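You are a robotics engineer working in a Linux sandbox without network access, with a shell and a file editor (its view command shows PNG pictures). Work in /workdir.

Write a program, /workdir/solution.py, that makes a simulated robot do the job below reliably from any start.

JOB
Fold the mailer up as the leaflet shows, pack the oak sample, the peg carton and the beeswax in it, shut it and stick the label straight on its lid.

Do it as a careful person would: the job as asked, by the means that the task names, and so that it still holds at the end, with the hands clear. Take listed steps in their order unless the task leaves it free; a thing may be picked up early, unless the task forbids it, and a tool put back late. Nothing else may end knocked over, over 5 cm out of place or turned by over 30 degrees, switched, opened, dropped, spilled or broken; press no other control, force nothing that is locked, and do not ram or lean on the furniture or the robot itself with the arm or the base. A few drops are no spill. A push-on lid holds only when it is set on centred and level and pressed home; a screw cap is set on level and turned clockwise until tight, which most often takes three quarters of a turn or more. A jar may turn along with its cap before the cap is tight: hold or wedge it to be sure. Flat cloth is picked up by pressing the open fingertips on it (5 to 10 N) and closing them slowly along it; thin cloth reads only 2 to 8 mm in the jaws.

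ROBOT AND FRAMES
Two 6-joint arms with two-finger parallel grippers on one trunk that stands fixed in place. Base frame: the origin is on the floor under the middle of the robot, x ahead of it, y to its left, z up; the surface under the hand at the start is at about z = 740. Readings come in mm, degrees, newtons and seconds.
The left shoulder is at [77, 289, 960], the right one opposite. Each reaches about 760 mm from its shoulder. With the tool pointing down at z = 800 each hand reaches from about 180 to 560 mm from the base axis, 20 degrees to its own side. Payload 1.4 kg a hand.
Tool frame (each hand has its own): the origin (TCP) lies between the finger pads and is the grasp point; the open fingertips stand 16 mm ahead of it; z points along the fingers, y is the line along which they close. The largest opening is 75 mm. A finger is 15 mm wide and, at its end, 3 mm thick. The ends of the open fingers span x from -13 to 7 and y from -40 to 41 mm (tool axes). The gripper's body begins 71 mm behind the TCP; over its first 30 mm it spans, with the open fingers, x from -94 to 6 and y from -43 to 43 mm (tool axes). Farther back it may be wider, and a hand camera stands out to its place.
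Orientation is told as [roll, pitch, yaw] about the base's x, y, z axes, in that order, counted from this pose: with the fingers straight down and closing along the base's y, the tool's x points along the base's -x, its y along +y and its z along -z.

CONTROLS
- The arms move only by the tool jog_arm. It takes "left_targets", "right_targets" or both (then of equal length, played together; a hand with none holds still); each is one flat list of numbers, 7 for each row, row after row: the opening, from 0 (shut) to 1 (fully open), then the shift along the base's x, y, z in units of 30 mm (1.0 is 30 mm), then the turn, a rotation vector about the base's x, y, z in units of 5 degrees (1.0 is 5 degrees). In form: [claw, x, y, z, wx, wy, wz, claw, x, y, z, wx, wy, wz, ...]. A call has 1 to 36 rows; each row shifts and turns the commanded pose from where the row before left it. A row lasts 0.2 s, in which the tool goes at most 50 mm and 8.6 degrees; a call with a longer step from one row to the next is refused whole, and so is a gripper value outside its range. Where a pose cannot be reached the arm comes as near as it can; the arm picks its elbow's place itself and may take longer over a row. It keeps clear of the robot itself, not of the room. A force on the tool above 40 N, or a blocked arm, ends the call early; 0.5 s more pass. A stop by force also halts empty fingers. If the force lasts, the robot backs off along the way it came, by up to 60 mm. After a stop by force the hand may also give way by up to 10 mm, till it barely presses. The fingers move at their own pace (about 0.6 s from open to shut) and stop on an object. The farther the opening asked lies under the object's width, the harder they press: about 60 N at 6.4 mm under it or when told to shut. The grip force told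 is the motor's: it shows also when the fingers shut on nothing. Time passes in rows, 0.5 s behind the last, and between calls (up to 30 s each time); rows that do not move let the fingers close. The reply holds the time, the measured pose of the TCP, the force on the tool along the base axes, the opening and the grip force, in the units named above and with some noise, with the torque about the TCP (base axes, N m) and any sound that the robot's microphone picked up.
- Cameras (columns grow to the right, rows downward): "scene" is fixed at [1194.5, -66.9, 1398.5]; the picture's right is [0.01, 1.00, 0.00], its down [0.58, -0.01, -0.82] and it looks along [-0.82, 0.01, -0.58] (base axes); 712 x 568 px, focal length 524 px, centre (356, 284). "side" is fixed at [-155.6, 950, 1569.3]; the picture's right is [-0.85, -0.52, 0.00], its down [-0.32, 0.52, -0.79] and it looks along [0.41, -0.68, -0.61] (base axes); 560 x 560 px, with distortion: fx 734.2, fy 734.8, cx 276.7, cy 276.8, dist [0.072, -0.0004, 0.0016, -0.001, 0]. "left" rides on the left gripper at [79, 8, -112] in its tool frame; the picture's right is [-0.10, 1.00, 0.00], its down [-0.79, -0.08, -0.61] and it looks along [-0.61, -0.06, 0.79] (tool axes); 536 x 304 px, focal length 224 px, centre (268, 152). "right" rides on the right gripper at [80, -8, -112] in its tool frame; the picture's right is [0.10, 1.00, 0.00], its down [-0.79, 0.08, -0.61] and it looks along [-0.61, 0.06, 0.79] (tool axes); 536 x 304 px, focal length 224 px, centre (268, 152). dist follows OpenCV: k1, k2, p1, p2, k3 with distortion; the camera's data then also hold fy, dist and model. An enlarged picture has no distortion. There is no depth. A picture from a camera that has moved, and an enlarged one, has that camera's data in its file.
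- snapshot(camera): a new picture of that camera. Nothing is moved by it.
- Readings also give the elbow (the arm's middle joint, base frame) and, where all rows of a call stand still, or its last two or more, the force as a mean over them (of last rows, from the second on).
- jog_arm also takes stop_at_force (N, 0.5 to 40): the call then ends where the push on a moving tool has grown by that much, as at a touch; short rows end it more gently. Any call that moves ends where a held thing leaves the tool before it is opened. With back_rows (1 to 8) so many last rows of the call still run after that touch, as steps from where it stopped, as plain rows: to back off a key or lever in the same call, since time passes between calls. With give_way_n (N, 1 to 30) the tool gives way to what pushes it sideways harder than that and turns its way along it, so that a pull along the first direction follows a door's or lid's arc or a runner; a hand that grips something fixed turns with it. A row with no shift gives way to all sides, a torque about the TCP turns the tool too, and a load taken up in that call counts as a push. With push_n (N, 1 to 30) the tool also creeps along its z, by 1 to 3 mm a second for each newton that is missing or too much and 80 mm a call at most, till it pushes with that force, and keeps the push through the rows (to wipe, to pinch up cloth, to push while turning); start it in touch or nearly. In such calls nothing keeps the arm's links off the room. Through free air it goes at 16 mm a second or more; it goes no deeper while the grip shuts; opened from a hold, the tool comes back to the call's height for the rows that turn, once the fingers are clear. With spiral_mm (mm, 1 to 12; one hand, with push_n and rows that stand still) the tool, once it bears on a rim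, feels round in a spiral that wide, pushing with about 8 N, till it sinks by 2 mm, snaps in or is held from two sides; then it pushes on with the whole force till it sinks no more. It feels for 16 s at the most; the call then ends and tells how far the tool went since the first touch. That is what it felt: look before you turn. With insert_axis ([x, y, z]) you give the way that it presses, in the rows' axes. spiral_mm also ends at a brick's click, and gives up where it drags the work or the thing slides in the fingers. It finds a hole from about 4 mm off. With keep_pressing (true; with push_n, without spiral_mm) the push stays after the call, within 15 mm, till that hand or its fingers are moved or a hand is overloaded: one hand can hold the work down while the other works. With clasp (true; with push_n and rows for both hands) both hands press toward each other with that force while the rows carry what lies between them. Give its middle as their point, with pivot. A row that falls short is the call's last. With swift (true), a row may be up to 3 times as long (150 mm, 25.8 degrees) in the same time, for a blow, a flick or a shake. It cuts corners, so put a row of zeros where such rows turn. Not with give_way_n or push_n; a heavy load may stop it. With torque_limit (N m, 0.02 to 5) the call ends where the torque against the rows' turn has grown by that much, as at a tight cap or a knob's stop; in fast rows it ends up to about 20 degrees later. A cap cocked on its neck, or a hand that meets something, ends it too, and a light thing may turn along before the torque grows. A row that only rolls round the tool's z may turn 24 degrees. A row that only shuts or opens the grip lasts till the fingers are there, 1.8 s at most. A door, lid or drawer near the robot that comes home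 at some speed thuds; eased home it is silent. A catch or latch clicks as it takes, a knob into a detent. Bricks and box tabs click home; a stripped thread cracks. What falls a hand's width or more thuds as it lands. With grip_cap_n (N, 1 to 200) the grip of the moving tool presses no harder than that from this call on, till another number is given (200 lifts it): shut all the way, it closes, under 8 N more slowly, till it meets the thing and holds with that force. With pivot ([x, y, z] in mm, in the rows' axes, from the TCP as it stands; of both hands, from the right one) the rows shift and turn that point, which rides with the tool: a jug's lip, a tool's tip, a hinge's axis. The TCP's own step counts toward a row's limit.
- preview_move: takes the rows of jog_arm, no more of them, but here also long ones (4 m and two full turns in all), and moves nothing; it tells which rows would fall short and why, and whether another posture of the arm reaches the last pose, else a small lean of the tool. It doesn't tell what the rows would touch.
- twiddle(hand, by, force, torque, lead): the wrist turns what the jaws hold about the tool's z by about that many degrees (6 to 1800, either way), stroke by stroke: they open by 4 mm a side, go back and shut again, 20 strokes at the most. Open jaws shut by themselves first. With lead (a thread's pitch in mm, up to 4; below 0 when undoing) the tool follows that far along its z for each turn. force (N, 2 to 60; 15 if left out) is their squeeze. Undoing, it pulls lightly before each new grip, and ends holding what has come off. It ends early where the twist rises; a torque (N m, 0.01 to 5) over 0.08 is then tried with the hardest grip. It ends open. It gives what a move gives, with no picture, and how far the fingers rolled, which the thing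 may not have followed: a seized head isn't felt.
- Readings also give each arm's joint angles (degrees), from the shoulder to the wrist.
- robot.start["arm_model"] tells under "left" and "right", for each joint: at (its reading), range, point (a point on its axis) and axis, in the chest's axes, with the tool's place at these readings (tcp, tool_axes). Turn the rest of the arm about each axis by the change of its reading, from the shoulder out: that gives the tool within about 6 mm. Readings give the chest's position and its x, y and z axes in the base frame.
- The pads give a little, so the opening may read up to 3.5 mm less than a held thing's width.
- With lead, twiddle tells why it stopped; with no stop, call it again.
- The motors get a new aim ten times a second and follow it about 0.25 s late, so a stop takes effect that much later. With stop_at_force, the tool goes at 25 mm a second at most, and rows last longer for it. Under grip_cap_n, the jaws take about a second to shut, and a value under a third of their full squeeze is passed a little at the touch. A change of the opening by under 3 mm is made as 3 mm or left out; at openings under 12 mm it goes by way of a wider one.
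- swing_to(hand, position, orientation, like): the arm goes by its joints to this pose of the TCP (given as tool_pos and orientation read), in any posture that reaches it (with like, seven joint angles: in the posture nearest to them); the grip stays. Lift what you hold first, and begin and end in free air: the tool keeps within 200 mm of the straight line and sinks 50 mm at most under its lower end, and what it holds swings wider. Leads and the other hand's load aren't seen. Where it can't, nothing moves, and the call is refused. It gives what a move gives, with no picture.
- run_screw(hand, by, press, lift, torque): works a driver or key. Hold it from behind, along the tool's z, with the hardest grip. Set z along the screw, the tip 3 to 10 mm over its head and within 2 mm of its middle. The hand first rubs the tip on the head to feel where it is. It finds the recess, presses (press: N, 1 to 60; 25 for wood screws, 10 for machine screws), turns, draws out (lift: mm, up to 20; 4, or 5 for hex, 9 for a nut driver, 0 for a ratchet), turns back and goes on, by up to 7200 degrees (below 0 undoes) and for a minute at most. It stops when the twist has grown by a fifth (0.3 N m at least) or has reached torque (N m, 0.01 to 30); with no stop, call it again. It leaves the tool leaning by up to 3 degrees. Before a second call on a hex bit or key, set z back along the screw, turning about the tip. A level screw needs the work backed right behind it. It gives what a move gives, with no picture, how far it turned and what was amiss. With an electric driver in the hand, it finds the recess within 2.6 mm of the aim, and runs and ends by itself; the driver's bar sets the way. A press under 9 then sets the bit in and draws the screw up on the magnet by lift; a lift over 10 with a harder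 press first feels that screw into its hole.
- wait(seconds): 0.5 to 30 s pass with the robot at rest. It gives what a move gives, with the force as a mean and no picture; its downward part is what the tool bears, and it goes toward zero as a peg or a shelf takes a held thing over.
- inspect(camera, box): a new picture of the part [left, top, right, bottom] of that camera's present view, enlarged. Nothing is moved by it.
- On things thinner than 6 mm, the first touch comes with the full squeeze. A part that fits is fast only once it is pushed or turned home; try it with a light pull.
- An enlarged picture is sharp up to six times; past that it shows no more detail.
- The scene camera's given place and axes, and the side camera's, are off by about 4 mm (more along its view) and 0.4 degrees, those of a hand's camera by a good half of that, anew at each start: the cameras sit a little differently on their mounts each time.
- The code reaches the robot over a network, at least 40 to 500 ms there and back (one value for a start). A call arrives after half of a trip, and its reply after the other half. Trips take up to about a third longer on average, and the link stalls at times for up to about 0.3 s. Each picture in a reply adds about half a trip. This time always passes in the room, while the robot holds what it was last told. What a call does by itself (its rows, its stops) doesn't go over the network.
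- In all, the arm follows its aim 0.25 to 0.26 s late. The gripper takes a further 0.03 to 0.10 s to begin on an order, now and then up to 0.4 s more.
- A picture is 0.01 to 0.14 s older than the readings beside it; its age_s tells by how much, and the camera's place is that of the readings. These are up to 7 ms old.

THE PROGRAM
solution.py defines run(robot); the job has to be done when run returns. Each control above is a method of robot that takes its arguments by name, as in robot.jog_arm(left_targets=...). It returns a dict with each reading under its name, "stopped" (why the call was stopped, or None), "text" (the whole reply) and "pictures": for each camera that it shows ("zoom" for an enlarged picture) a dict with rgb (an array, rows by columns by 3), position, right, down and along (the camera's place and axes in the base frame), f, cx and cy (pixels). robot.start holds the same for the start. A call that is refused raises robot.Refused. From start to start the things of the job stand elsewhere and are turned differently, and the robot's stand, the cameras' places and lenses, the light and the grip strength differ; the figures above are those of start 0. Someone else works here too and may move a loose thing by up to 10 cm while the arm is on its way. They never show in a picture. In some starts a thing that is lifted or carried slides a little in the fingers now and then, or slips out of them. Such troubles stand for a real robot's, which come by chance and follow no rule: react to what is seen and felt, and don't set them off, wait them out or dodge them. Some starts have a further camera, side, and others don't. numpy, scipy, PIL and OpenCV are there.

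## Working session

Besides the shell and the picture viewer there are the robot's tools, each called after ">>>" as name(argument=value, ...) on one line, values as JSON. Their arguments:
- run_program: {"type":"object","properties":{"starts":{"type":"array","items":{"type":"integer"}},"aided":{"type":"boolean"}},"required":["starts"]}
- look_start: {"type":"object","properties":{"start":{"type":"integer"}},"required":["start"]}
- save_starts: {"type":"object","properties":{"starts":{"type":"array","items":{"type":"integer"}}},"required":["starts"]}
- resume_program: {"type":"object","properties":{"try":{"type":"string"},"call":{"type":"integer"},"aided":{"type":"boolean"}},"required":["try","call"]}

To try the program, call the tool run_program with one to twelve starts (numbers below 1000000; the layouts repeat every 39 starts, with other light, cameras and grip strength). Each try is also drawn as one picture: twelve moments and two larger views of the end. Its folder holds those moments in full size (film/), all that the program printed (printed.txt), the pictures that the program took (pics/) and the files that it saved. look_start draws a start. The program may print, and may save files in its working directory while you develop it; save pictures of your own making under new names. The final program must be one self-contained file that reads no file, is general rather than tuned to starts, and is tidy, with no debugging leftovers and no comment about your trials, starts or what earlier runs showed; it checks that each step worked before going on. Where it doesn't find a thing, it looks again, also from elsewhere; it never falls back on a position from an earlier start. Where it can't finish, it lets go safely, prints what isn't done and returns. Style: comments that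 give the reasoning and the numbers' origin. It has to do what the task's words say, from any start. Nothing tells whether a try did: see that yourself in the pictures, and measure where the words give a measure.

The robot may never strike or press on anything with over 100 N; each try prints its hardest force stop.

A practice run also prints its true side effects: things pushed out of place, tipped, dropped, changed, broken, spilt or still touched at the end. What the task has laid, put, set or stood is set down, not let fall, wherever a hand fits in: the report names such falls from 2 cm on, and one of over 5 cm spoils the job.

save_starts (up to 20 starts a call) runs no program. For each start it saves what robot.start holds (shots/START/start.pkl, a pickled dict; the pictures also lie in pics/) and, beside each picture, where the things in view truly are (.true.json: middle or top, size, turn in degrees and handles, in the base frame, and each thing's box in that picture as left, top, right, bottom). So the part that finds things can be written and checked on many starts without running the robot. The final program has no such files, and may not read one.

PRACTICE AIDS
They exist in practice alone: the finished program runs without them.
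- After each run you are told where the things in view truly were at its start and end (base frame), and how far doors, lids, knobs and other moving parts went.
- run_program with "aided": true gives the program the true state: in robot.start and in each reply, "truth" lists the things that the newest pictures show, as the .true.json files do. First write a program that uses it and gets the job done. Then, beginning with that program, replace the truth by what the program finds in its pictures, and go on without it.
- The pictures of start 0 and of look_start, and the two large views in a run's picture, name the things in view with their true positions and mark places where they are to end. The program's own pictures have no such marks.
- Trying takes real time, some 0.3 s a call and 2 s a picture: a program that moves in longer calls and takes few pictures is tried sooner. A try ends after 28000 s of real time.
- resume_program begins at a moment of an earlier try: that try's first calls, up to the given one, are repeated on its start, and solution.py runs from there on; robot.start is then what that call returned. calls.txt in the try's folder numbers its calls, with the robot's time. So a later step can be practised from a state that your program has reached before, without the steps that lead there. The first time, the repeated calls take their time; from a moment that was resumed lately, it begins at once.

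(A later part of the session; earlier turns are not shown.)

```bash
cd /workdir; cat src/b_see.py src/c_world.py
```

```text
# ---------------------------------------------------------------- pictures

def balanced(rgb):
    """Takes out a camera's colour cast: the wooden table gets 0.68 of its red as blue, the card 2.2 times."""
    red, green, blue = rgb[::3, ::3].reshape(-1, 3).T + 1
    tints = []
    for ratio, kind in ((0.68, (red > 1.2 * blue) & (red > 70) & (green > 0.75 * red) & (green < 0.97 * red)),
                        (2.2, (blue > 1.65 * red) & (blue > 55) & (green > 1.25 * red))):
        if kind.mean() > 0.03:
            tints.append(np.median(blue[kind] / red[kind]) / ratio)
    tint = np.clip(np.mean(tints), 0.8, 1.25) if tints else 1.0
    return rgb * np.float32([tint ** 0.5, 1, tint ** -0.5])


class View:
    """A picture with its camera."""

    def __init__(self, picture):
        self.rgb = balanced(np.asarray(picture["rgb"]).astype(np.float32))
        axes = np.array([picture["right"], picture["down"], picture["along"]], float).T
        self.told = pose(Rotation.from_matrix(axes).as_matrix(), picture["position"])
        self.camera = self.told
        self.f = np.array([picture["f"], picture.get("fy", picture["f"])])
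        self.centre = np.array([picture["cx"], picture["cy"]]) - 0.5
        self.dist = picture.get("dist")
        self.size = np.array(self.rgb.shape[1::-1])

    def project(self, points):
        d = apply(inverse(self.camera), points)
        xy = d[..., :2] / np.maximum(d[..., 2:], 1e-3)
        if self.dist is not None:
            k1, k2, p1, p2, k3 = self.dist
            x, y = xy[..., 0], xy[..., 1]
            r2 = np.minimum(x * x + y * y, 2.0)
            k = 1 + r2 * (k1 + r2 * (k2 + r2 * k3))
            xy = np.stack([x * k + 2 * p1 * x * y + p2 * (r2 + 2 * x * x),
                           y * k + 2 * p2 * x * y + p1 * (r2 + 2 * y * y)], -1)
        return xy * self.f + self.centre

    def depth(self, points):
        return (np.asarray(points, float) - self.camera[:3, 3]) @ self.camera[:3, 2]

    def shows(self, points, margin=0):
        p = self.project(points)
        return (self.depth(points) > 30) & np.all((p >= margin) & (p <= self.size - 1 - margin), -1)


def pick(image, pixels):
    """The image's values at a table of pixels; not a number outside of it."""
    p = np.clip(pixels, -99, 9999).astype(np.float32)
    return cv2.remap(image, p[..., 0], p[..., 1], cv2.INTER_LINEAR,
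                     borderMode=cv2.BORDER_CONSTANT, borderValue=(np.nan,) * 3)


def robust_step(J, misses, width, prior, start):
    """Least squares that pays little heed to misses far over `width`; `prior` pulls start + step to zero."""
    step = np.zeros(len(start))
    for _ in range(6):
        weight = 1 / (1 + ((misses - J @ step) / width) ** 2) ** 2 / (2 * width) ** 2
        information = J.T @ (J * weight[:, None]) + prior
        step = np.linalg.solve(information, J.T @ (weight * misses) - prior @ start)
    return step, information


def nominal_mount(hand):
    s = 1 if hand == "left" else -1
    axes = [[-0.0975 * s, 0.9952, 0], [-0.7871, -0.077 * s, -0.612], [-0.6091, -0.0597 * s, 0.7908]]
    return pose(Rotation.from_matrix(np.array(axes).T).as_matrix(), (79.5, 7.75 * s, -111.35))


# A finger's outline as its camera sees it, in tool axes with y counted from the pad.
FINGER_BACK = [(6, y, z) for y, z in ((2.67, 14), (3.01, 12), (3.35, 10), (3.89, 7), (4.42, 4), (5.14, 0), (5.84, -4),
                                      (6.55, -8), (7.51, -12), (9.15, -16), (10.83, -20), (12.51, -24), (14.18, -28))]
FINGER_PAD = [(x, 0, z) for x, z in ((-8.12, 13), (-9.93, 11), (-12.52, 8), (-16.12, 4), (-19.13, 0), (-21.68, -4),
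                                     (-24.24, -8), (-26.82, -12), (-29.42, -16), (-31.94, -20))]
FINGER_END = [(6, 1.5, 15.49)]


def find_mount(view, hand):
    """Where the camera truly sits in the tool's frame, from the outline of the dark, fully open fingers."""
    nominal = nominal_mount(hand)
    bright = view.rgb.max(2)
    lines = [(np.array(line) + 37.5 * Y) * (1, s, 1) for s in (1, -1) for line in (FINGER_BACK, FINGER_PAD, FINGER_END)]
    view.camera = nominal
    normals = []
    for line, sense in zip(lines, (1, -1, 0, -1, 1, 0)):
        across = np.gradient(view.project(line), axis=0)[:, ::-1] * (1, -1) if sense else np.array([[0, -1.0]])
        normals += [unit(a) * (sense * np.sign(a[0]) or 1) for a in across]
    points, normals = np.concatenate(lines), np.array(normals)

    def pixels(error):
        view.camera = nudge(error, nominal[:3, 3]) @ nominal
        return view.project(points)

    error = np.zeros(6)
    for reach in (14, 12, 8, 4, 2):
        p = pixels(error)
        steps = np.arange(-reach - 3, reach + 3.1, 0.5)
        line = pick(bright, p[:, None] + normals[:, None] * steps[:, None])
        rise = line[:, 4:] - line[:, :-4]
        contrast = rise / (line[:, :-4] + 15)
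        near = contrast[:, 3:-3].argmax(1)[:, None] + np.arange(7)
        weight = np.maximum(np.take_along_axis(rise, near, 1), 1e-3) ** 2
        misses = (weight * steps[near + 2]).sum(1) / weight.sum(1)
        J = np.stack([((pixels(error + e / 20) - p) * normals).sum(1) * 20 for e in np.eye(6)], 1)
        clear = contrast.max(1) > 0.15
        error = error + robust_step(J[clear], misses[clear], reach / 8,
                                    np.diag(np.array([3, 3, 3, 0.2, 0.2, 0.2]) ** -2), error)[0]
    return nudge(error, nominal[:3, 3]) @ nominal, np.mean(clear & (np.abs(misses) < 0.6))


def hand_mask(view, tool, width):
    """The part of a picture that a gripper covers."""
    mask = np.zeros(view.size[::-1], np.uint8)
    blade = np.array([(7, -1, 17), (7, 4, 17), (-8, -1, 17), (7, 10, -12), (7, 31, -62), (-57, -1, -26), (7, -1, -62),
                      (-98, -1, -44), (-98, 28, -62), (-98, -1, -62)]) + width / 2 * Y
    body = [(x, y, z) for x in (7, -98) for y in (-56, 56) for z in (-60, -100)]
    for part in (blade, blade * (1, -1, 1), body):
        points = apply(tool, part)
        if view.depth(points).min() > 5:
            hull = cv2.convexHull(np.round(np.clip(view.project(points), -3000, 3000)).astype(np.int32))
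            cv2.fillConvexPoly(mask, hull, 1)
    return mask


def first_card(frames, eye, points):
    """How far beyond each point the ray from the eye first meets the blank (mm; below 0 in front of it)."""
    nearest = np.full(len(points), np.inf)
    for k, frame in enumerate(frames.values()):
        back = inverse(frame)
        origin, rays = apply(back, eye), (points - eye) @ back[:3, :3].T
        t = (CARD / 2 - origin[2]) / np.where(np.abs(rays[:, 2]) < 1e-6, 1e-6, rays[:, 2])
        hit = (t > 0) & (owner_at(origin + rays * t[:, None]) == k + 1)
        nearest[hit] = np.minimum(nearest[hit], t[hit])
    return (nearest - 1) * np.linalg.norm(points - eye, axis=1)


class Edges:
    """The blank's edges that a view should show, and where it does show them."""

    def __init__(self, view, frames, hidden):
        eye = view.camera[:3, 3]
        T = np.array(list(frames.values()))[EDGE_PANEL]
        middle = np.einsum("nij,nj->ni", T[:, :3, :3], EDGE_POINT) + T[:, :3, 3]
        out = np.einsum("nij,nj->ni", T[:, :3, :3], EDGE_NORMAL)
        sight = (eye - middle) / np.linalg.norm(eye - middle, axis=1, keepdims=True)
        facing = (sight * T[:, :3, 2]).sum(1)
        points = middle + T[:, :3, 2] * np.sign(facing)[:, None] * CARD / 2
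        across = np.cross(np.cross(T[:, :3, 2], out), sight)
        across /= np.maximum(np.linalg.norm(across, axis=1, keepdims=True), 1e-9)
        across *= np.sign((across * out).sum(1))[:, None]
        scale = view.f[0] / np.maximum(view.depth(points), 1)
        # Against more card an edge shows only by its brown cut face, if that is over a pixel wide.
        gap = np.maximum(3.5, 2.5 / scale)[:, None]
        bare = np.isinf(first_card(frames, eye, points + across * gap))
        cut_width = -CARD * np.sign(facing) * (across * T[:, :3, 2]).sum(1) * scale
        keep = view.shows(points, 4) & (np.abs(facing) > 0.17) & (first_card(frames, eye, points) > -4)
        keep &= bare | (EDGE_CUT & (cut_width > 1.2))
        pixels = view.project(points)
        ij = np.clip(np.round(pixels), 0, view.size - 1).astype(int)
        keep &= hidden[ij[:, 1], ij[:, 0]] == 0
        self.panel, self.points, self.bare = EDGE_PANEL[keep], points[keep], bare[keep]
        self.pixels = pixels[keep]
        along = view.project(self.points + np.cross(T[keep, :3, 2], out[keep]) / 10) - self.pixels
        normal = along[:, ::-1] * (1, -1) / np.maximum(np.linalg.norm(along, axis=1, keepdims=True), 1e-9)
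        # Pixels along the normal for each millimetre that a point moves along x, y and z.
        slope = np.stack([((view.project(self.points + e / 10) - self.pixels) * normal).sum(1) * 10 for e in (X, Y, Z)], 1)
        sense = np.sign((slope * across[keep]).sum(1))[:, None]
        self.normal, self.scale = normal * sense, np.linalg.norm(slope, axis=1)
        self.across = slope * sense / self.scale[:, None]

    def search(self, view, reach):
        """For each point, how many mm outward the nearest end of the blue lies, and whether there is one in reach."""
        n = int(min(self.scale.max() * reach, 100)) + 8
        steps = np.arange(-n, n + 1)
        line = pick(view.rgb, self.pixels[:, None] + self.normal[:, None] * steps[:, None])
        # Wood and cut edges have 0.68 of their red as blue, so this is near zero on both.
        blue = line[..., 2] - 0.68 * line[..., 0]
        card = line[..., 2] > 1.45 * line[..., 0] + 3
        warm = line[..., 0] > 1.12 * line[..., 2] + 2
        k = np.arange(3, len(steps) - 7)
        level = np.where(self.bare, 0.5, 0.62)[:, None] * (blue[:, k - 2] + blue[:, k - 3]) / 2
        edge = card[:, k - 2] & card[:, k - 3] & (blue[:, k] >= level) & (blue[:, k + 1] < level)
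        # Grey beyond an edge is the robot in front of the card.
        edge &= np.where(self.bare[:, None], warm[:, k + 2] | warm[:, k + 4] | warm[:, k + 7],
                         warm[:, k + 1] | warm[:, k + 2] | card[:, k + 4] | card[:, k + 7])
        distance = np.where(edge, np.abs(steps[k] + 0.5), np.inf)
        best, rows = distance.argmin(1), np.arange(len(distance))
        a, b = blue[rows, k[best]], blue[rows, k[best] + 1]
        offset = steps[k[best]] + (a - level[rows, best]) / np.maximum(a - b, 1e-3)
        found = distance.min(1) < np.maximum(self.scale * reach, 2)
        return np.where(found, offset, 0) / self.scale, found


# ---------------------------------------------------------------- what is known

class World:
    """A Kalman filter over the errors of both arms, the fixed cameras, the mailer's place and its creases."""

    def __init__(self, start):
        self.chains = {hand: Chain(start, hand) for hand in HANDS}
        spread = {"mailer": [30, 30, 10], "creases": [0.2] * len(CREASES)}
        for hand in HANDS:
            spread[hand, "joints"] = [1, 1.5, 1.5, 3, 3, 3]
            spread[hand, "base"] = [10, 10, 8, 0.7, 0.7, 0.7]
            spread[hand, "tool"] = [1, 1, 1]
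            spread[hand, "sag"] = [0.15, 0.15, 0.2]
            spread[hand, "play"] = [0.04, 0.03, 0.03, 0.07, 0.07, 0.07]
            spread[hand, "drift"] = DRIFT
        for camera in ("scene", "side"):
            spread[camera] = [5, 5, 5, 0.4, 0.4, 0.4]
        ends = np.cumsum([len(s) for s in spread.values()])
        self.at = {key: np.arange(end - len(s), end) for (key, s), end in zip(spread.items(), ends)}
        self.x = np.zeros(ends[-1])
        self.P = np.diag(np.concatenate(list(spread.values())) ** 2.0)
        for hand in HANDS:
            self.x[self.at[hand, "sag"]] = (0.28, 0.1, 0.42)
            self.x[self.at[hand, "play"]] = (-0.14, -0.02, 0, -0.03, -0.04, -0.08)
        self.mounts = {hand: nominal_mount(hand) for hand in HANDS}
        self.last_seen_at = {hand: self.chains[hand].at for hand in HANDS}

    def floor(self):
        x, y, yaw = self.x[self.at["mailer"]]
        return shift(x, y, TABLE) @ spin(Z, yaw)

    def angles(self):
        return dict(zip(CREASES, self.x[self.at["creases"]]))

    def frames(self):
        return panel_frames(self.floor(), self.angles())

    def reset(self, index, values, spread):
        self.x[index] = values
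        self.P[index, :] = self.P[:, index] = 0
        self.P[index, index] = np.square(spread)

    def expect(self, crease, angle, spread):
        self.reset(self.at["creases"][[CREASES.index(crease)]], angle, spread)

    def loosen(self, mm, degrees):
        """The mailer may have slid by about that much."""
        index = self.at["mailer"]
        self.P[index, index] += np.square([mm, mm, degrees])

    def sag(self, hand, q):
        """What each of the three pitch joints bears: the reach of the next joint's middle, in units of 250 mm."""
        tool, points, axes = self.chains[hand].forward(q)
        middles = np.array([points[3], (points[3] + points[5]) / 2, (points[5] + tool[:3, 3]) / 2])
        return np.cross(middles - points[1:4], -Z) @ axes[1] / (250, 250, 100)

    def correction(self, hand, q, way):
        """The pose that carries the tool from where it is read to where it is."""
        chain, x, at = self.chains[hand], self.x, self.at
        error = x[at[hand, "joints"]] + x[at[hand, "drift"]] + x[at[hand, "play"]] * way
        error[1:4] += x[at[hand, "sag"]] * self.sag(hand, q)
        return (nudge(x[at[hand, "base"]], chain.points[0]) @ chain.forward(q + error)[0]
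                @ shift(*x[at[hand, "tool"]]) @ inverse(chain.forward(q)[0]))

    def place(self, view):
        """Sets the view's camera; returns a point and how the camera moves about it with each unknown."""
        A = np.zeros((6, len(self.x)))
        if view.name not in HANDS:
            about = view.told[:3, 3]
            view.camera = nudge(self.x[self.at[view.name]], about) @ view.told
            A[:, self.at[view.name]] = np.eye(6)
            return about, A
        hand, chain = view.name, self.chains[view.name]
        tool = self.correction(hand, view.q, view.way) @ view.told @ inverse(nominal_mount(hand))
        view.camera = tool @ self.mounts[hand]
        J = chain.jacobian(view.q)
        A[:, self.at[hand, "joints"]] = A[:, self.at[hand, "drift"]] = J
        A[:, self.at[hand, "sag"]] = J[:, 1:4] * self.sag(hand, view.q)
        A[:, self.at[hand, "play"]] = J * view.way
        A[:, self.at[hand, "base"]] = np.eye(6)
        A[:3, self.at[hand, "base"][3:]] = np.radians(np.cross(np.eye(3), tool[:3, 3] - chain.points[0])).T
        A[:3, self.at[hand, "tool"]] = tool[:3, :3]
        return tool[:3, 3], A

    def wander(self, hand, q):
        """The part of an arm's error that no model holds fades as the arm leaves the place where it was seen."""
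        kept = 0.8 * np.exp(-np.linalg.norm(q - self.last_seen_at[hand]) / 60)
        index = self.at[hand, "drift"]
        self.x[index] *= kept
        self.P[index, :] *= kept
        self.P[:, index] *= kept
        self.P[index, index] += (1 - kept ** 2) * np.square(DRIFT)
        self.last_seen_at[hand] = q

    def misses(self, view, reach):
        """How far the view's edges lie from where they are expected, and how the unknowns move them."""
        about, A = self.place(view)
        frames = self.frames()
        edges = Edges(view, frames, view.hidden)
        if len(edges.points) == 0:
            return edges, np.zeros((0, len(self.x))), np.zeros(0), np.zeros(0, bool)
        misses, found = edges.search(view, reach)
        points, across = edges.points, edges.across
        J = -np.hstack([across, np.radians(np.cross(points - about, across))]) @ A
        J[:, self.at["mailer"]] = np.c_[across[:, :2], np.radians(np.cross(points - frames["floor"][:3, 3], across)[:, 2])]
        for k, name in enumerate(CREASES):
            _, at, axis, _ = PANELS[name]
            rides = np.array([name in lineage(panel) for panel in PANELS])[edges.panel]
            moment = np.radians(np.cross(points - apply(frames[name], at), across)) @ frames[name][:3, :3] @ axis
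            J[:, self.at["creases"][k]] = moment * rides
        return edges, J, misses, found

    def fit(self, views, reaches=(12, 8, 5, 3, 2, 2)):
        """Moves the unknowns till the blank's edges lie on those in the views. Returns the share that does."""
        for view in views:
            if view.name in HANDS:
                self.wander(view.name, view.q)
        before, prior = self.x.copy(), np.linalg.inv(self.P)
        for reach in reaches:
            parts = [self.misses(view, reach) for view in views]
            J, misses, found = (np.concatenate([part[k] for part in parts]) for k in (1, 2, 3))
            step, information = robust_step(J[found], misses[found], reach / 3, prior, self.x - before)
            self.x = self.x + step
        self.P = np.linalg.inv(information)
        for view in views:
            self.place(view)
        good = found & (np.abs(misses - J @ step) < 1.2)
        return good.sum(), len(good)


DRIFT = [0.08, 0.1, 0.1, 0.2, 0.2, 0.2]
```

```bash
cd /workdir; cat src/e_fold.py src/y_dev.py src/z_exp.py; cat plan.py fake.py lg.sh mk.sh; ls runs | tail -30
```

```text
# ---------------------------------------------------------------- folding

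def rest_angle(folded):
    """Where a crease comes to rest after it was folded that far."""
    return max(0.0, 0.55 * (folded - 8))


def hinge(crease, angle):
    _, at, axis, _ = PANELS[crease]
    return spin(axis, angle, at)


def steps(first, last, size=14):
    return np.linspace(first, last, int(abs(last - first) / size) + 2)


NOTHING = np.zeros(3)
STRAIGHT_EDGE = (7, 0, 16.3)
WING_EDGE, WING_INWARD = (120, 222), np.array([-0.34, -0.94, 0])


class Folder(Rig):
    """The moves that fold the mailer, told in its own frame."""

    def local(self, *aims):
        return [a.moved(self.world.floor()) for a in aims]

    def hold(self, hand, spot, camera, lean, width, force, height=50):
        down = touch((*spot, CARD), -Z, camera, lean, width)
        self.go(**{hand: self.local(down.moved(shift(z=height)), down.moved(shift(z=6)))})
        self.push(**{hand: self.local(down, down.but(force=-force * Z))})

    def let_go(self, hand, height=50):
        eased = self.arms[hand].aim.but(force=NOTHING)
        self.push(**{hand: [eased]})
        self.go(**{hand: [eased.moved(shift(z=height))]})

    def engage(self, hand, path, inward):
        """Sets the fingertips on the table before a flat edge and pushes them against it."""
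        clear = path.but(force=NOTHING).moved(shift(*-3.5 * inward))
        self.go(within=1, **{hand: self.local(clear.moved(shift(z=25)), clear.moved(shift(z=5)))})
        self.world.loosen(1, 0.5)
        self.look(*HANDS)
        down = clear.but(force=-3 * Z)
        self.push(30, 1, **{hand: self.local(down, down, path.but(force=path.force * (1, 1, 0) - 2.5 * Z))})

    def lift_rear(self, crease, top, low, along=5.5):
        sense = 1
        at = (0, -59 if crease == "front" else 59, CARD / 2)
        def wing(a, along=along, across=1.0):
            lean = (np.interp(a, (0, 75), (0, 5)), np.interp(a, (0, 35, 75), (-11, -32, -50)))
            return hooked(spin(X, a, at), WING_EDGE, WING_INWARD, -110, lean, STRAIGHT_EDGE, 0, along, across)
        self.engage("right", wing(0), WING_INWARD); self.show('edge', 'right')
        self.push(80, right=self.local(*map(wing, steps(4, top, 8)))); self.show('top', 'right')
        self.push(100, right=self.local(*[wing(a, along - 1, 0.6) for a in steps(top, low)[1:]])); self.show('low', 'right')
        free = wing(low, 0, 0)
        self.go(right=self.local(free.moved(shift(5, 15, 0)), free.moved(shift(5, 15, 50)))); self.show('released', 'right')


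import pickle, os, copy, time, traceback
np.set_printoptions(precision=1, suppress=True, linewidth=200)
class Dev(Folder):
    def __init__(s, robot):
        s.n = 0; s.tr = {}; s.log = []; s.fits = []; s.out = open('log.txt', 'a'); s.clock = 0
        s.upd(robot.start); s.cams = {k: View(v) for k, v in robot.start['pictures'].items() if k not in HANDS}
        super().__init__(robot)
        fit = s.world.fit
    def upd(s, r):
        for t in r.get('truth', []): s.tr[t['name']] = t
        if 'truth' in r: s.fresh = [t['name'] for t in r['truth']]
        s.clock = r.get('clock', s.clock)
    def call(s, tool, **a):
        r = super().call(tool, **a); s.n += 1; s.upd(r)
        if tool == 'jog_arm':
            s.log.append(dict(n=s.n, r={k: v for k, v in r.items() if k not in ('truth', 'pictures')}, **{h: (m.command, m.aim.tool, m.aim.force, m.way, m.lead.copy()) for h, m in s.arms.items()}))
            extra = [l for l in r['text'].split('\n') if not any(l.startswith(k) for k in ('clock', 'left_', 'right_', 'chest', 'left joints allow', 'right joints allow'))]
            if extra: s.say('  ', s.n, extra)
        return r
    def say(s, *a): print(*a, file=s.out, flush=True)
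    def look(s, *names, **o):
        w = s.world; views = [s.view(n) for n in names]; x, P = w.x.copy(), w.P.copy()
        g = w.fit(views, **o)
        vs = []
        for v in views:
            v = copy.copy(v); v.rgb = v.rgb.clip(0, 255).astype(np.uint8); vs.append(v.__dict__)
        s.fits.append(dict(n=s.n, views=vs, x0=x, P0=P, x=w.x.copy(), mounts=w.mounts, truth={k: s.tr[k] for k in getattr(s, 'fresh', [])}))
        s.say(f'   look {s.n} {"".join(n[0] for n in names)} {g[0]}/{g[1]} d', (w.x - x)[w.at['mailer']], ' '.join(f'{s.short(k)}={a:.0f}' for k, a in w.angles().items() if abs(a) > 2))
        return g
    def short(s, k): return ''.join(w[0] for w in k.split()) if ' ' in k else k[:2]
    def zoom(s, name, P, half):
        v = s.cams[name]; p = v.project(P); h = half * v.f[0] / v.depth(P)
        return s.call('inspect', camera=name, box=[int(p[0] - h), int(p[1] - h), int(p[0] + h), int(p[1] + h)])
    def show(s, tag, *hs):
        B = inverse(s.world.floor()); m = s.tr.get('mailer')
        out = f"{s.n} t={s.clock:.0f} {tag}:" + (" M=%.0f,%.0f,%.0f,%.0f,%.0f" % (*m['centre'], m['yaw'], m['tilt']) if m else '')
        for h in hs:
            a = s.arms[h]; p = apply(B @ a.tool(), a.aim.at)
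            out += f" | {h[0]} at{p} err{p - apply(B @ a.aim.tool, a.aim.at)} w{a.width:.0f}"
        out += ' ' + ' '.join(s.short(n[7:]) + f"={s.tr[n]['now']:.0f}" for n in getattr(s, 'fresh', []) if abs(s.tr[n].get('now', 0)) >= 1.5)
        s.say(out)
    def save(s):
        pickle.dump(dict(start={k: v for k, v in s.robot.start.items() if k != 'pictures'}, log=s.log, fits=s.fits), open('log.pkl', 'wb'))
def run(robot):
    d = Dev(robot)
    try: experiment(d)
    except Exception: print(traceback.format_exc())
    d.save()
def calibrate(d):
    w = d.world; m = d.tr['mailer']; w.reset(w.at['mailer'], [*m['centre'][:2], m['yaw']], [1, 1, .5])
    for h in HANDS: w.fit([d.view(h, d.robot.start['pictures'][h])], (30, 30, 20, 20, 12, 8, 5, 3, 2, 2))
    B = shift(*w.floor()[:3, 3]) @ spin(Z, -90)
    for (u, v, z), cam, lean in (((140, 20, 130), -80, (0, 0)), ((130, -30, 90), -40, (25, -12)), ((130, 20, 100), 0, (5, 0)), ((120, 0, 70), 0, (25, 0))):
        d.go(left=[aim((-u, v, z), -180 - cam, (-lean[0], lean[1]), OPEN).moved(B)], right=[aim((u, v, z), cam, lean, OPEN).moved(B)])
        d.show('cal', *HANDS)
        d.look('left', 'right', reaches=(20, 12, 8, 5, 3, 2, 2))
def experiment(d):
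    w = d.world; calibrate(d); F = d.local; FAKE = os.environ.get('V')
    def now(k, default=0): return d.tr.get('mailer ' + k, {}).get('now', default)
    d.go(right=F(aim((130, 200, 70), -110, (0, -20))), left=F(aim((-40, -60, 70), 180, (-20, 8))))
    if w.floor()[0, 3] > 320:
        d.hold('left', (-10, -76), 180, (-20, 8), 0, 20)
        d.lift_rear('front', 38, 10)
        d.let_go('left', 30); d.show('let go'); w.expect('front', 15, 10)
    d.hold('left', (-10, -5), 180, (-22, 0), 36, 22, 30)
    d.lift_rear('back', 75, 20)
    w.expect('back', 25, 10); d.look('left', 'right'); d.show('rest')
    if now('back wall') < 8 and not FAKE: return
    d.let_go('left', 30)
    d.hold('left', (-203, 0), 180, (-30, 0), 75, 25, 30); w.loosen(1, .5); d.look('left', 'right')
    def wing(a, along=0, across=1.0, ov=14): return hooked(hinge('back', a), WING_EDGE, WING_INWARD, -105, (np.interp(a, (35, 165), (10, 0)), np.interp(a, (35, 95), (-18, -3))), STRAIGHT_EDGE, ov, along, across)
    a = now('back wall') if not FAKE else 25
    near = wing(a, 0, 0).moved(shift(2, 7, 0))
    d.go(right=F(near.moved(shift(z=35)), near))
    for lo, top in ((a, 90), (90, 130), (130, 168)):
        d.push(100, right=F(*[wing(b, np.interp(b, (35, 80), (3.5, 0))) for b in steps(lo, top)])); d.show(f'to {top}', 'right')
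    d.zoom('scene', w.floor()[:3, 3], 280); d.show('pressed')
    d.push(150, right=F(*[wing(b, 0, 0) for b in steps(168, 60)])); d.show(f'back', 'right')
    d.go(right=F(wing(60, 0, 0).moved(shift(60, 0, 30)))); d.show('released')
    w.expect('back', 85, 10); d.look('left', 'right', 'scene'); d.show('end')
"""Offline design aid: margins (joints, arm-arm, crossbar, card, table) of hand poses, and an optimiser over them."""
from body import *
S0=start(25); CH={h:Chain(S0,h) for h in HANDS}
SETS=[np.load(f'/workdir/tmp/spheres{k}.npy') for k in(1,2)]; SETS=[np.vstack([s,s[s[:,0]==1]+(1,0,0,0,0)]) for s in SETS]
LN=['palm','finger','finger','w5','w4','fore']
def dot(a,b): return (a*b).sum(-1)
def nrm(a): return a/np.linalg.norm(a,axis=-1,keepdims=True)
def ik(hand,T,W):
    """joint angles, link frames"""
    s=1 if hand=='left' else -1; base=np.array([60.1,300*s,960.1]); zt=T[:,:3,2]; c5=T[:,:3,:3]@np.array([-44,0,-166.3])+T[:,:3,3]
    e=nrm((c5-base)*(1,1,0)); n=np.cross(Z,e); d=nrm(zt-dot(zt,n)[:,None]*n); p3=c5-74*d
    r=dot(p3-base,e)-20; z=p3[:,2]-base[2]; D=np.hypot(r,z); c=(D*D-264**2-252.2**2)/(2*264*252.2)
    el=np.degrees(np.arccos(np.clip(c,-1,1))); q2=np.degrees(np.arctan2(r,z)-np.arctan2(252.2*sin(el),264+252.2*cos(el))); q3=el+13.76-np.maximum(c-1,0)*600
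    q4=(np.degrees(np.arctan2(dot(d,e),d[:,2]))-q2-el-13.76+180)%360-180; q5=np.degrees(np.arccos(-s*dot(zt,n))); a4=-s*np.cross(n,d)
    x0=np.cross(n,d); q6=np.degrees(np.arctan2(dot(np.cross(x0,T[:,:3,0]),zt),dot(x0,T[:,:3,0])))*-s
    q=np.c_[-s*np.degrees(np.arctan2(e[:,1],e[:,0])),q2,q3,q4,q5,q6]
    elbow=base+e*(20+264*sin(q2))[:,None]+Z*(264*cos(q2))[:,None]; f=nrm(p3-elbow); c5=T[:,:3,:3]@np.array([-44,0,-164])+T[:,:3,3]
    L=np.tile(np.eye(4),(len(T),6,1,1)); L[:,:3]=T[:,None]; L[:,2,:,1]*=-1; L[:,1:3,:3,3]+=L[:,1:3,:3,1]*W[:,None,None]/2
    for k,cols in((3,(a4,np.cross(zt,a4),zt,c5)),(4,(a4,n,np.cross(a4,n),c5)),(5,(f,n,np.cross(f,n),p3))): L[:,k,:3]=np.stack(cols,-1)
    return q,L
def on(L,s): T=L[:,s[:,0].astype(int)]; return np.einsum('nkij,kj->nki',T[...,:3,:3],s[:,1:4])+T[...,:3,3]
def thin(P,step): return P[np.unique(np.round(P/step),axis=0,return_index=True)[1]]
def cloud(hand):
    s=1 if hand=='left' else -1; F=np.vstack([thin(FINGER[FINGER[:,2]>-12],6),thin(FINGER[FINGER[:,2]<=-12],11)])
    rows=[(0,*p,0) for p in np.vstack([thin(PALM,18),thin(CAMS[hand],14)])]+[(k,*p,0) for k in(1,2) for p in F]
    rows+=[(4,s*-x,0,0,33) for x in(-70,-35,0,35,70)]+[(4,0,0,s*z,33) for z in(35,74)]+[(5,-x,0,10,40) for x in range(0,250,40)]
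    return np.array(rows,float)
CLOUD={h:cloud(h) for h in HANDS}
SDF=np.array([cv2.distanceTransform((OWNER!=k+1).astype(np.uint8),cv2.DIST_L2,5) for k in range(len(PANELS))],np.float32); PN=list(PANELS)
def card(P,frames):
    B=np.linalg.inv(np.array(list(frames.values()))); p=P@B[:,:3,:3].transpose(0,2,1)+B[:,None,:3,3]; ij=np.clip(p[...,:2]+320.5,0,639)
    side=SDF[np.arange(len(B))[:,None],ij[...,1].astype(int),ij[...,0].astype(int)]+np.abs(p[...,:2]+320.5-ij).sum(-1)
    d=np.hypot(side,p[...,2]-1.5)-1.5; return d.min(0),d.argmin(0)
def margins(states,box=(385,0,-90),free=14,boxes=(),B=None):
    """states: (dict hand->Aim in the mailer frame, angles). Returns name -> (score, value, info); 1 is enough."""
    B=shift(box[0],box[1],TABLE)@spin(Z,box[2]) if B is None else B; out={}; Ls={}
    def note(k,need,v,info):
        sc=v/need; i=np.unravel_index(sc.argmin(),sc.shape); out[k]=(sc[i],v[i],f'#{i[0]} {info(*i)}')
    fr=[panel_frames(B,a) for _,a in states]
    for h in states[0][0]:
        T=B@np.array([s[h].tool for s,_ in states]); q,L=ik(h,T,np.array([s[h].width for s,_ in states],float)); Ls[h]=L; lim=CH[h].limits.copy(); lim[2,0]=22
        note(h[0]+' joint',8,np.minimum(q-lim[:,0],lim[:,1]-q),lambda i,j:f'j{j+1}={q[i,j]:.0f}')
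        s=np.vstack(SETS); p=on(L,s)
        note(h[0]+' bar',28,np.linalg.norm(np.maximum(np.maximum((-60,-430,800)-p,p-(150,430,865)),0),axis=2)-s[:,4],lambda i,j:LN[int(s[j,0])])
        C=CLOUD[h]; P=on(L,C); up=np.where(C[:,0]<3,16.3-C[:,3],220); k=up>free; P,up,C=P[:,k],up[k],C[k]; need=np.minimum(up*.13,14)
        ds,pn=map(np.array,zip(*[card(P[i],fr[i]) for i in range(len(P))]))
        note(h[0]+' card',need,ds-C[:,4],lambda i,j:f'{LN[int(C[j,0])]}{C[j,1:4].round()} {PN[pn[i,j]]}')
        note(h[0]+' table',need*1.5,P[...,2]-TABLE-C[:,4],lambda i,j:f'{LN[int(C[j,0])]}{C[j,1:4].round()}')
        for n,(lo,hi) in enumerate(boxes):
            note(h[0]+f' thing{n}',need,np.linalg.norm(np.maximum(np.maximum(lo-P,P-hi),0),axis=2)-C[:,4],lambda i,j:f'{LN[int(C[j,0])]}{C[j,1:4].round()}')
    if len(Ls)==2:
        G=[]
        for s in SETS:
            a,b=on(Ls['left'],s)-B[:3,3],on(Ls['right'],s)-B[:3,3]
            G.append((np.sqrt(np.maximum(dot(a,a)[:,:,None]+dot(b,b)[:,None]-2*a@b.transpose(0,2,1),0))-s[:,4][:,None]-s[:,4]).reshape(len(a),-1))
        n=len(s); note('gap',35,(G[0].min(1)+G[1].min(1))/2,lambda i:f'{LN[int(s[G[1][i].argmin()//n,0])]}-{LN[int(s[G[1][i].argmin()%n,0])]}')
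    return out
def report(m,below=1.3): return '; '.join(f'{k} {v:.0f} ({sc:.1f}) {i}' for k,(sc,v,i) in sorted(m.items(),key=lambda x:x[1][0]) if sc<below) or 'clear'
def opt(fn,seed=0,n=900,boxes=((385,0,-90),),kw={},**P):
    """P: name=(low, liked, high)."""
    rng=np.random.default_rng(seed); lo,x0,hi=np.array(list(P.values()),float).T; span=np.maximum(hi-lo,1e-9)
    def cost(x):
        st=fn(**dict(zip(P,x))); return sum(sum(max(0,1.25-v[0])**2 for v in margins(st,b,**kw).values()) for b in boxes)/len(boxes)+.15*(((x-x0)/span)**2).sum()
    pop=[x0]+[lo+span*rng.random(len(lo)) for _ in range(n//6)]; c=[cost(x) for x in pop]; k=np.argsort(c)[:12]; pop=np.array(pop)[k]; c=np.array(c)[k]
    for it in range(n*5//6):
        i=it%12; a,b=rng.choice(12,2,replace=False); x=np.clip(pop[i]+.6*(pop[c.argmin()]-pop[i])+.6*(pop[a]-pop[b])+span*rng.normal(0,.02,len(lo)),lo,hi); v=cost(x)
        if v<c[i]: pop[i],c[i]=x,v
    x=dict(zip(P,pop[c.argmin()].round())); print(f'cost {c.min():.2f}',' '.join(f'{k}={v:.0f}' for k,v in x.items()))
    for b in boxes: print('  ',b,report(margins(fn(**x),b,**kw)))
    return x
if __name__=='__main__':
    import caps
    for h in HANDS:
        q=CH[h].at+(5,20,-10,-20,25,40); T=CH[h].forward(q)[0]; q2,L=ik(h,T[None],np.array([40.])); print(q,q2,np.abs(L[0]-caps.links(CH[h],q,40)).max((1,2)),len(CLOUD[h]))
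        print(on(L,CLOUD[h])[0,-14:-7].round(),CH[h].forward(q)[1][3],arm_points(CH[h],q,40,h)['wrist'].mean(0))
"""Dry run: a kinematic stand-in for the robot, to catch errors and joint limits."""
import sys,os
from tools import start,truth
import plan
g={}; exec(compile(open('/workdir/solution.py').read(),'solution.py','exec'),g); globals().update(g)
class Fake:
    class Refused(Exception): pass
    def __init__(s,i):
        s.start=start(i); s.start['truth']=list(truth(i).values()); s.r=dict(s.start); s.ch={h:Chain(s.start,h) for h in HANDS}
        s.q={h:s.ch[h].at for h in HANDS}; s.t=0
        s.T={h:pose(Rotation.from_euler('xyz',s.r[h+'_orientation'],degrees=True).as_matrix()@np.diag([-1.,1,-1]),s.r[h+'_tool_pos']) for h in HANDS}
    def jog_arm(s,**k):
        txt='clock'; R={h:np.reshape(k[h+'_targets'],(-1,7)) for h in HANDS if h+'_targets' in k}; N=len(next(iter(R.values()))); assert N<=36 and all(len(r)==N for r in R.values())
        worst={}; states=[]
        def note(key,val,info): 
            if val<worst.get(key,(1e9,))[0]: worst[key]=(val,info)
        for i in range(N):
            for h,rows in R.items():
                r=rows[i]; assert 0<=r[0]<=1 and np.linalg.norm(r[1:4])*30<=50 and np.linalg.norm(r[4:])*5<=8.6
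                s.T[h]=nudge(np.r_[r[1:4]*30,r[4:]*5],s.T[h][:3,3])@s.T[h]
                s.q[h],m=s.ch[h].solve(s.T[h],s.q[h]); mg=np.abs(s.q[h][:,None]-s.ch[h].limits).min(1)-m
                if s.q[h][2]<14: mg[2]=min(mg[2],s.q[h][2]-9)
                note(h+' joint',mg.min(),f'j{mg.argmin()+1} {s.q[h].round()}'); s.r[h+'_width']=max(r[0]*75,0)
            states.append(({h:Aim(inverse(Fake.d.world.floor())@s.T[h],s.r[h+'_width']) for h in HANDS},Fake.d.world.angles()))
        for h in R:
            s.r[h+'_tool_pos']=s.T[h][:3,3]; s.r[h+'_orientation']=Rotation.from_matrix(s.T[h][:3,:3]@np.diag([-1.,1,-1])).as_euler('xyz',degrees=True)
            s.r[h+'_joint angles']=np.insert(s.q[h],2,0)
        for key,(v,info) in worst.items():
            if v<{'joint':5,'gap':25,'bar':20,'table':5}[key.split()[-1]]: txt+=f'\nLIMIT {key} {v:.0f} {info}'
        m=plan.margins(states,B=Fake.d.world.floor(),free=22); m={k:v for k,v in m.items() if 'joint' not in k and (k[0] in [h[0] for h in R] or k=='gap') and not (('card' in k or 'table' in k) and (Fake.pushing or v[0]>.6))}
        if plan.report(m,.75)!='clear': txt+='\nLIMIT '+plan.report(m,.75)
        s.t+=N*.2+.8
        return dict(s.r,text=txt,clock=s.t,stopped=None)
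    def wait(s,seconds): s.t+=seconds; return dict(s.r,text='clock',clock=s.t,stopped=None)
    def snapshot(s,camera): return dict(pictures={camera:s.start['pictures'][camera]})
    def inspect(s,camera,box): return dict(pictures={'zoom':s.start['pictures'][camera]})
_i,_p=Dev.__init__,Rig.push; Fake.pushing=False
def init(s,r): Fake.d=s; _i(s,r)
def push(s,*a,**k): Fake.pushing=True; r=_p(s,*a,**k); Fake.pushing=False; return r
Dev.__init__,Rig.push=init,push
World.fit=lambda s,*a,**k:(100,100)
Arm.learn=lambda s:s.lead.fill(0)
find_mount=g['find_mount']=lambda v,h:(nominal_mount(h),1)
os.makedirs('/workdir/tmp/fake',exist_ok=True); os.chdir('/workdir/tmp/fake')
for i in sys.argv[1:]:
    open('log.txt','w').close(); t=time.time(); run(Fake(int(i))); L=open('log.txt').read().split('\n')
    print('start',i,'cpu',round(time.time()-t,1),[l for l in L if ' t=' in l][-1][:30])
    for k,l in enumerate(L):
        if 'LIMIT' in l: print(l[:230].replace('LIMIT ',''),'<',next((m.split(':')[0] for m in L[k:] if ' t=' in m),''))
#!/bin/bash
# short view of a run's log
for d in /workdir/runs/$1_*; do echo "== $(basename $d)"; grep -v "cal:" $d/log.txt | grep -vE "^   look (3|6|9|12) " | sed -E 's/ +/ /g; s/\[ /[/g; s/\.0([],])/\1/g' | cut -c1-${2:-200}; grep -A12 Traceback $d/printed.txt | tail -3 | cut -c1-250; done
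#!/bin/bash
# usage: mk.sh [experiment file] -> solution.py
cd /workdir; cat src/[a-y]_*.py ${1:-src/z_exp.py} > solution.py; python3 -m py_compile solution.py
012_start26
012_start32
012_start7
012_start71
013_start46
013_start7
013_start71
014_start25
014_start64
015_start25
015_start64
016_start25
017_start25
017_start64
018_start25
018_start64
019_start19
019_start25
019_start64
020_start25
020_start64
021_start25
021_start64
022_start15
022_start29
023_start6
023_start63
024_start15
024_start37
024_start6
```

View /workdir/start0/pics/000_scene.png

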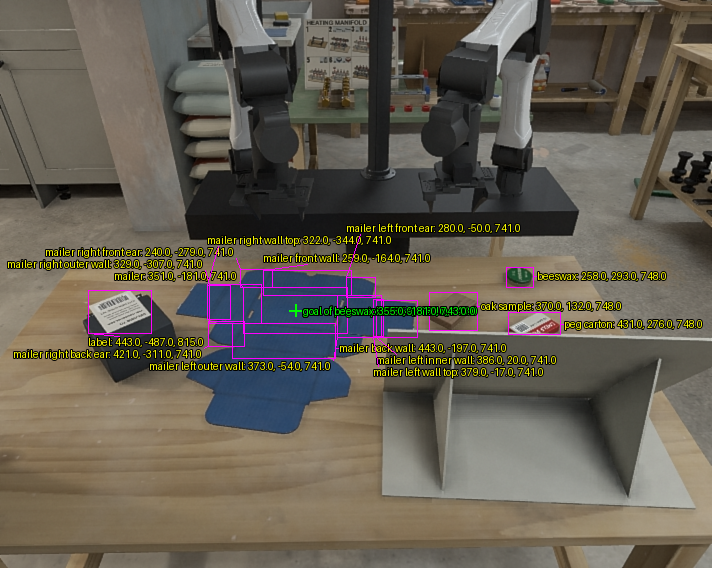

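```bash
cd /workdir; ./lg.sh 023 150 | head -70; sed -n '/^def experiment/,$p' runs/023_start63/solution.py 2>/dev/null || ls runs/023_start63
```

```text
== 023_start6
 look 21 ('left', 'right') 90/171 mailer [274.3 -94.1 -87.9] d [0.4 -0.1 0.2] 
1.5 5: down in=-1.0 z=-0.5 0.0/-0.0/0.0 | edge in=2.6 z=-0.0 0.0/-0.0/-0.0 | up in=28.4 z=18.9 0.0/-0.0/1.3 | 3s in=30.3 z=19.2 0.0/-0.0/1.3 | 
 look 30 ('left', 'right') 84/170 mailer [274.3 -94.5 -87.9] d [0. -0.3 0. ] 
3 5: down in=-1.5 z=-0.6 0.0/-0.0/1.3 | edge in=2.5 z=-0.0 0.0/0.0/1.1 | up in=2.7 z=15.5 3.2/2.3/3.2 | 3s in=2.8 z=15.6 3.2/2.3/3.2 | 
 look 41 ('left', 'right') 84/171 mailer [274.4 -94.3 -87.9] d [0.1 0.1 0. ] 
3 8: down in=-3.1 z=-0.7 0.0/-0.0/-0.0 | edge in=4.1 z=-0.1 0.0/-0.0/-0.0 | up in=52.1 z=21.5 0.0/-0.0/1.3 | 3s in=54.0 z=22.0 0.0/-0.0/1.3 | 
 look 50 ('left', 'right') 86/171 mailer [274.2 -94.4 -87.8] d [-0.2 -0.1 0.1] 
3 11: down in=-4.3 z=-0.2 0.0/-0.0/1.3 | edge in=5.3 z=-0.5 0.0/0.1/0.9 | up in=79.1 z=22.4 0.0/-0.0/1.2 | 3s in=81.3 z=23.4 0.0/-0.0/1.2 | 
 look 60 ('left', 'right') 83/169 mailer [274.1 -94.4 -87.8] d [-0.2 0. 0. ] 
5 8: down in=-1.2 z=-0.7 0.0/-0.0/1.2 | edge in=4.1 z=-0.8 0.0/0.1/1.0 | up in=51.6 z=22.0 0.0/-0.0/1.1 | 3s in=55.7 z=22.9 0.0/-0.0/1.1 | 
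 look 68 ('left', 'right') 82/169 mailer [274. -94.4 -87.8] d [-0.1 -0. -0. ] 
3 3: down in=-2.3 z=-0.3 0.0/-0.0/1.1 | edge in=2.0 z=0.1 0.0/-0.0/1.1 | up in=2.5 z=14.3 3.0/1.9/2.8 | 3s in=2.6 z=14.4 3.1/1.9/2.8 | 
 look 78 ('left', 'right') 83/169 mailer [274. -94.1 -87.8] d [0. 0.3 -0. ] 
5 14: down in=-2.1 z=-0.7 0.0/-0.1/1.1 | edge in=7.8 z=-2.7 0.0/-0.0/1.0 | up in=95.7 z=30.6 0.0/-0.0/1.1 | 3s in=98.8 z=32.2 0.0/-0.0/1.1 | 
83 t=98 end: M=[264, -88, 741],-90,0 rlw=1
== 023_start63
 look 21 ('left', 'right') 91/205 mailer [277.5 -68.2 -82.8] d [0.6 -0.2 0.1] 
1.5 5: down in=-8.1 z=1.9 -0.0/-0.0/0.1 | edge in=4.8 z=0.5 0.0/0.0/-0.0 | up in=5.6 z=16.2 3.3/2.7/2.3 | 3s in=5.5 z=16.7 3.4/2.7/2.4 | 
 look 29 ('left', 'right') 92/206 mailer [277.6 -68.3 -82.8] d [0.1 -0.1 0.1] 
3 5: down in=-1.1 z=0.3 0.0/-0.1/1.2 | edge in=4.8 z=0.5 0.0/0.0/0.7 | up in=5.7 z=17.8 3.8/2.8/3.0 | 3s in=5.7 z=18.1 3.8/2.8/3.1 | 
 look 40 ('left', 'right') 91/205 mailer [277.8 -68.5 -82.8] d [0.1 -0.2 -0. ] 
3 8: down in=-0.9 z=-0.5 0.0/-0.1/1.1 | edge in=6.2 z=-0.0 0.0/0.0/0.9 | up in=7.5 z=17.7 3.6/3.4/3.4 | 3s in=7.7 z=18.1 3.7/3.4/3.5 | 
 look 49 ('left', 'right') 96/205 mailer [277.3 -68.5 -82.7] d [-0.5 -0.1 0.1] 
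3 11: down in=-1.6 z=-0.1 0.0/-0.1/1.1 | edge in=7.4 z=0.1 0.0/0.1/0.6 | up in=8.5 z=17.7 3.3/3.7/3.2 | 3s in=8.8 z=18.0 3.3/3.9/3.3 | 
 look 60 ('left', 'right') 95/204 mailer [277. -68.5 -82.8] d [-0.3 0.1 -0.1] 
5 8: down in=-0.2 z=-0.4 0.0/-0.0/1.2 | edge in=6.5 z=-0.5 0.0/0.0/1.1 | up in=7.0 z=17.0 3.4/3.1/3.6 | 3s in=7.5 z=18.6 3.8/3.3/3.9 | 
 look 71 ('left', 'right') 93/205 mailer [276.9 -68.3 -82.8] d [-0.1 0.2 0. ] 
3 3: down in=2.1 z=-0.3 0.0/-0.1/0.3 | edge in=3.9 z=-0.2 0.0/-0.1/0.3 | up in=4.5 z=16.1 3.5/2.1/2.5 | 3s in=4.8 z=16.0 3.5/2.3/2.6 | 
 look 82 ('left', 'right') 94/206 mailer [276.8 -68.2 -82.8] d [-0.1 0.1 -0. ] 
 84 ['stops so far: 1', 'stopped in row 6 (right hand): the arm was blocked (hand on something outside); the commanded pose is now the measured one']
  File "solution.py", line 691, in play
    raise Hindered(reply["stopped"] or "a pose was out of reach")
<run_path>.Hindered: stopped in row 6 (right hand): the arm was blocked (hand on something outside); the commanded pose is now the measured one
def experiment(d):
    w = d.world; calibrate(d); F = d.local
    N = int(os.environ.get('V') or os.getcwd().split('start')[-1]); V = N // 39
    d.go(right=F(aim((130, 200, 70), -110, (0, -10))), left=F(aim((-40, -10, 70), 180, (-20, 8))))
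    d.hold('left', (20, -5), 180, (-22, 0), 50, 25, 30)
    L = (-3, -8)[V]
    def wing(a, along=0, across=0): return hooked(hinge('back', a), WING_EDGE, WING_INWARD, -110, (0, L), STRAIGHT_EDGE, 0, along, across)
    def st(tag):
        a = d.arms['right']; p = apply(inverse(w.floor()) @ a.tool(), STRAIGHT_EDGE)
        return f"{tag} in={(p - (120, 222, 0)) @ WING_INWARD:.1f} z={p[2]:.1f} " + '/'.join(f"{d.tr['mailer ' + k]['now']:.1f}" if 'mailer ' + k in getattr(d, 'fresh', []) else '-' for k in ('back wall', 'lid', 'right lid wing')) + ' | '
    for down, n in ((1.5, 5), (3, 5), (3, 8), (3, 11), (5, 8), (3, 3), (5, 14)):
        clear = wing(0).moved(shift(*-3 * WING_INWARD))
        d.go(within=1, right=F(clear.moved(shift(z=25)), clear.moved(shift(z=5)))); w.loosen(1, .5); d.look(*HANDS)
        out = f'{down} {n}: '
        d.push(30, 1, right=F(clear.but(force=-down * Z))); out += st('down')
        d.push(30, 1, right=F(wing(0, n, -down))); out += st('edge')
        d.push(60, 1, right=F(wing(3, n, .6), wing(6, n, 1.2))); out += st('up')
        d.push(60, 15, right=F(wing(6, n, 1.2))); out += st('3s')
        d.push(60, 0, right=F(wing(2, 0, 0), wing(2).moved(shift(*-8 * WING_INWARD))))
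        d.say(out)
    d.show('end')
```

```bash
cd /workdir; ./lg.sh 024 170 | head -50
```

```text
== 024_start15
 look 20 lr 158/178 d [0.4 -0.5 -0.1] 
21 t=26 edge: M=338,-95,742,-109,0 | r at[119.7 218.8 1. ] err[-0.3 -3.2 1. ] w0 
22 t=30 top: M=338,-95,742,-109,0 | r at[116.3 125.3 153.1] err[-3.7 -38. -20.2] w0 
23 t=33 low: M=338,-95,742,-109,0 | r at[115.9 182. 40.7] err[-4.1 -36. -8.2] w0 
24 t=34 released: M=338,-95,742,-109,0 | r at[126.2 232.4 96.2] err[1.2 -0.6 -2.6] w0 
26 t=37 let go: M=338,-96,742,-109,0 
 look 34 lr 175/191 d [-0. -0.2 0. ] 
35 t=48 edge: M=338,-96,741,-109,0 | r at[120. 218.3 0.8] err[0. -3.7 0.8] w0 
36 t=53 top: M=338,-96,741,-109,0 | r at[121.8 72.9 132.7] err[1.8 -29.8 -25.9] w0 
37 t=55 low: M=338,-96,741,-109,0 | r at[117.1 174.5 39.7] err[-2.9 -38.2 -16.1] w0 
38 t=57 released: M=338,-96,741,-109,0 | r at[123.9 227.5 104.5] err[-1.1 -0.1 -1.3] w0 
 look 40 lr 37/163 d [-0.1 0. 0. ] ba=25
40 t=57 rest: M=338,-96,741,-109,0 
== 024_start37
 look 21 lr 157/171 d [0.4 -0.4 0. ] 
22 t=25 edge: M=343,-45,742,-116,0 | r at[121.4 217.8 0.7] err[1.4 -4.2 0.7] w0 
23 t=29 top: M=343,-45,742,-116,0 | r at[116. 130. 158.1] err[-4. -33.4 -15.2] w0 
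24 t=32 low: M=343,-45,742,-116,0 | r at[115.5 185.3 42.6] err[-4.5 -32.7 -6.2] w0 
25 t=33 released: M=343,-45,742,-116,0 | r at[124.6 233.5 100.1] err[-0.4 0.5 1.3] w0 
27 t=35 let go: M=342,-45,742,-116,0 
 look 34 lr 147/190 d [-0.3 -0.5 0.1] fr=15
35 t=45 edge: M=342,-45,741,-116,0 | r at[121.6 217.5 0.5] err[1.6 -4.5 0.5] w0 
36 t=49 top: M=342,-45,741,-116,0 | r at[126.6 77.3 134.2] err[6.6 -25.3 -24.4] w0 
37 t=51 low: M=342,-45,741,-116,0 | r at[117.9 178.9 44. ] err[-2.1 -33.8 -11.9] w0 
38 t=53 released: M=342,-45,741,-116,0 | r at[125.1 227.8 107.5] err[0.1 0.1 1.6] w0 
 look 40 lr 8/138 d [-0. -0.1 0. ] fr=15 ba=27
40 t=53 rest: M=342,-45,741,-116,0 
== 024_start6
 13 ["left hand out of reach, approached as far as the arm can: row 15 (row 15: the arm would meet the robot's body; short by 6.0 mm and 1.0 degrees)"]
  File "solution.py", line 691, in play
    raise Hindered(reply["stopped"] or "a pose was out of reach")
<run_path>.Hindered: a pose was out of reach
```

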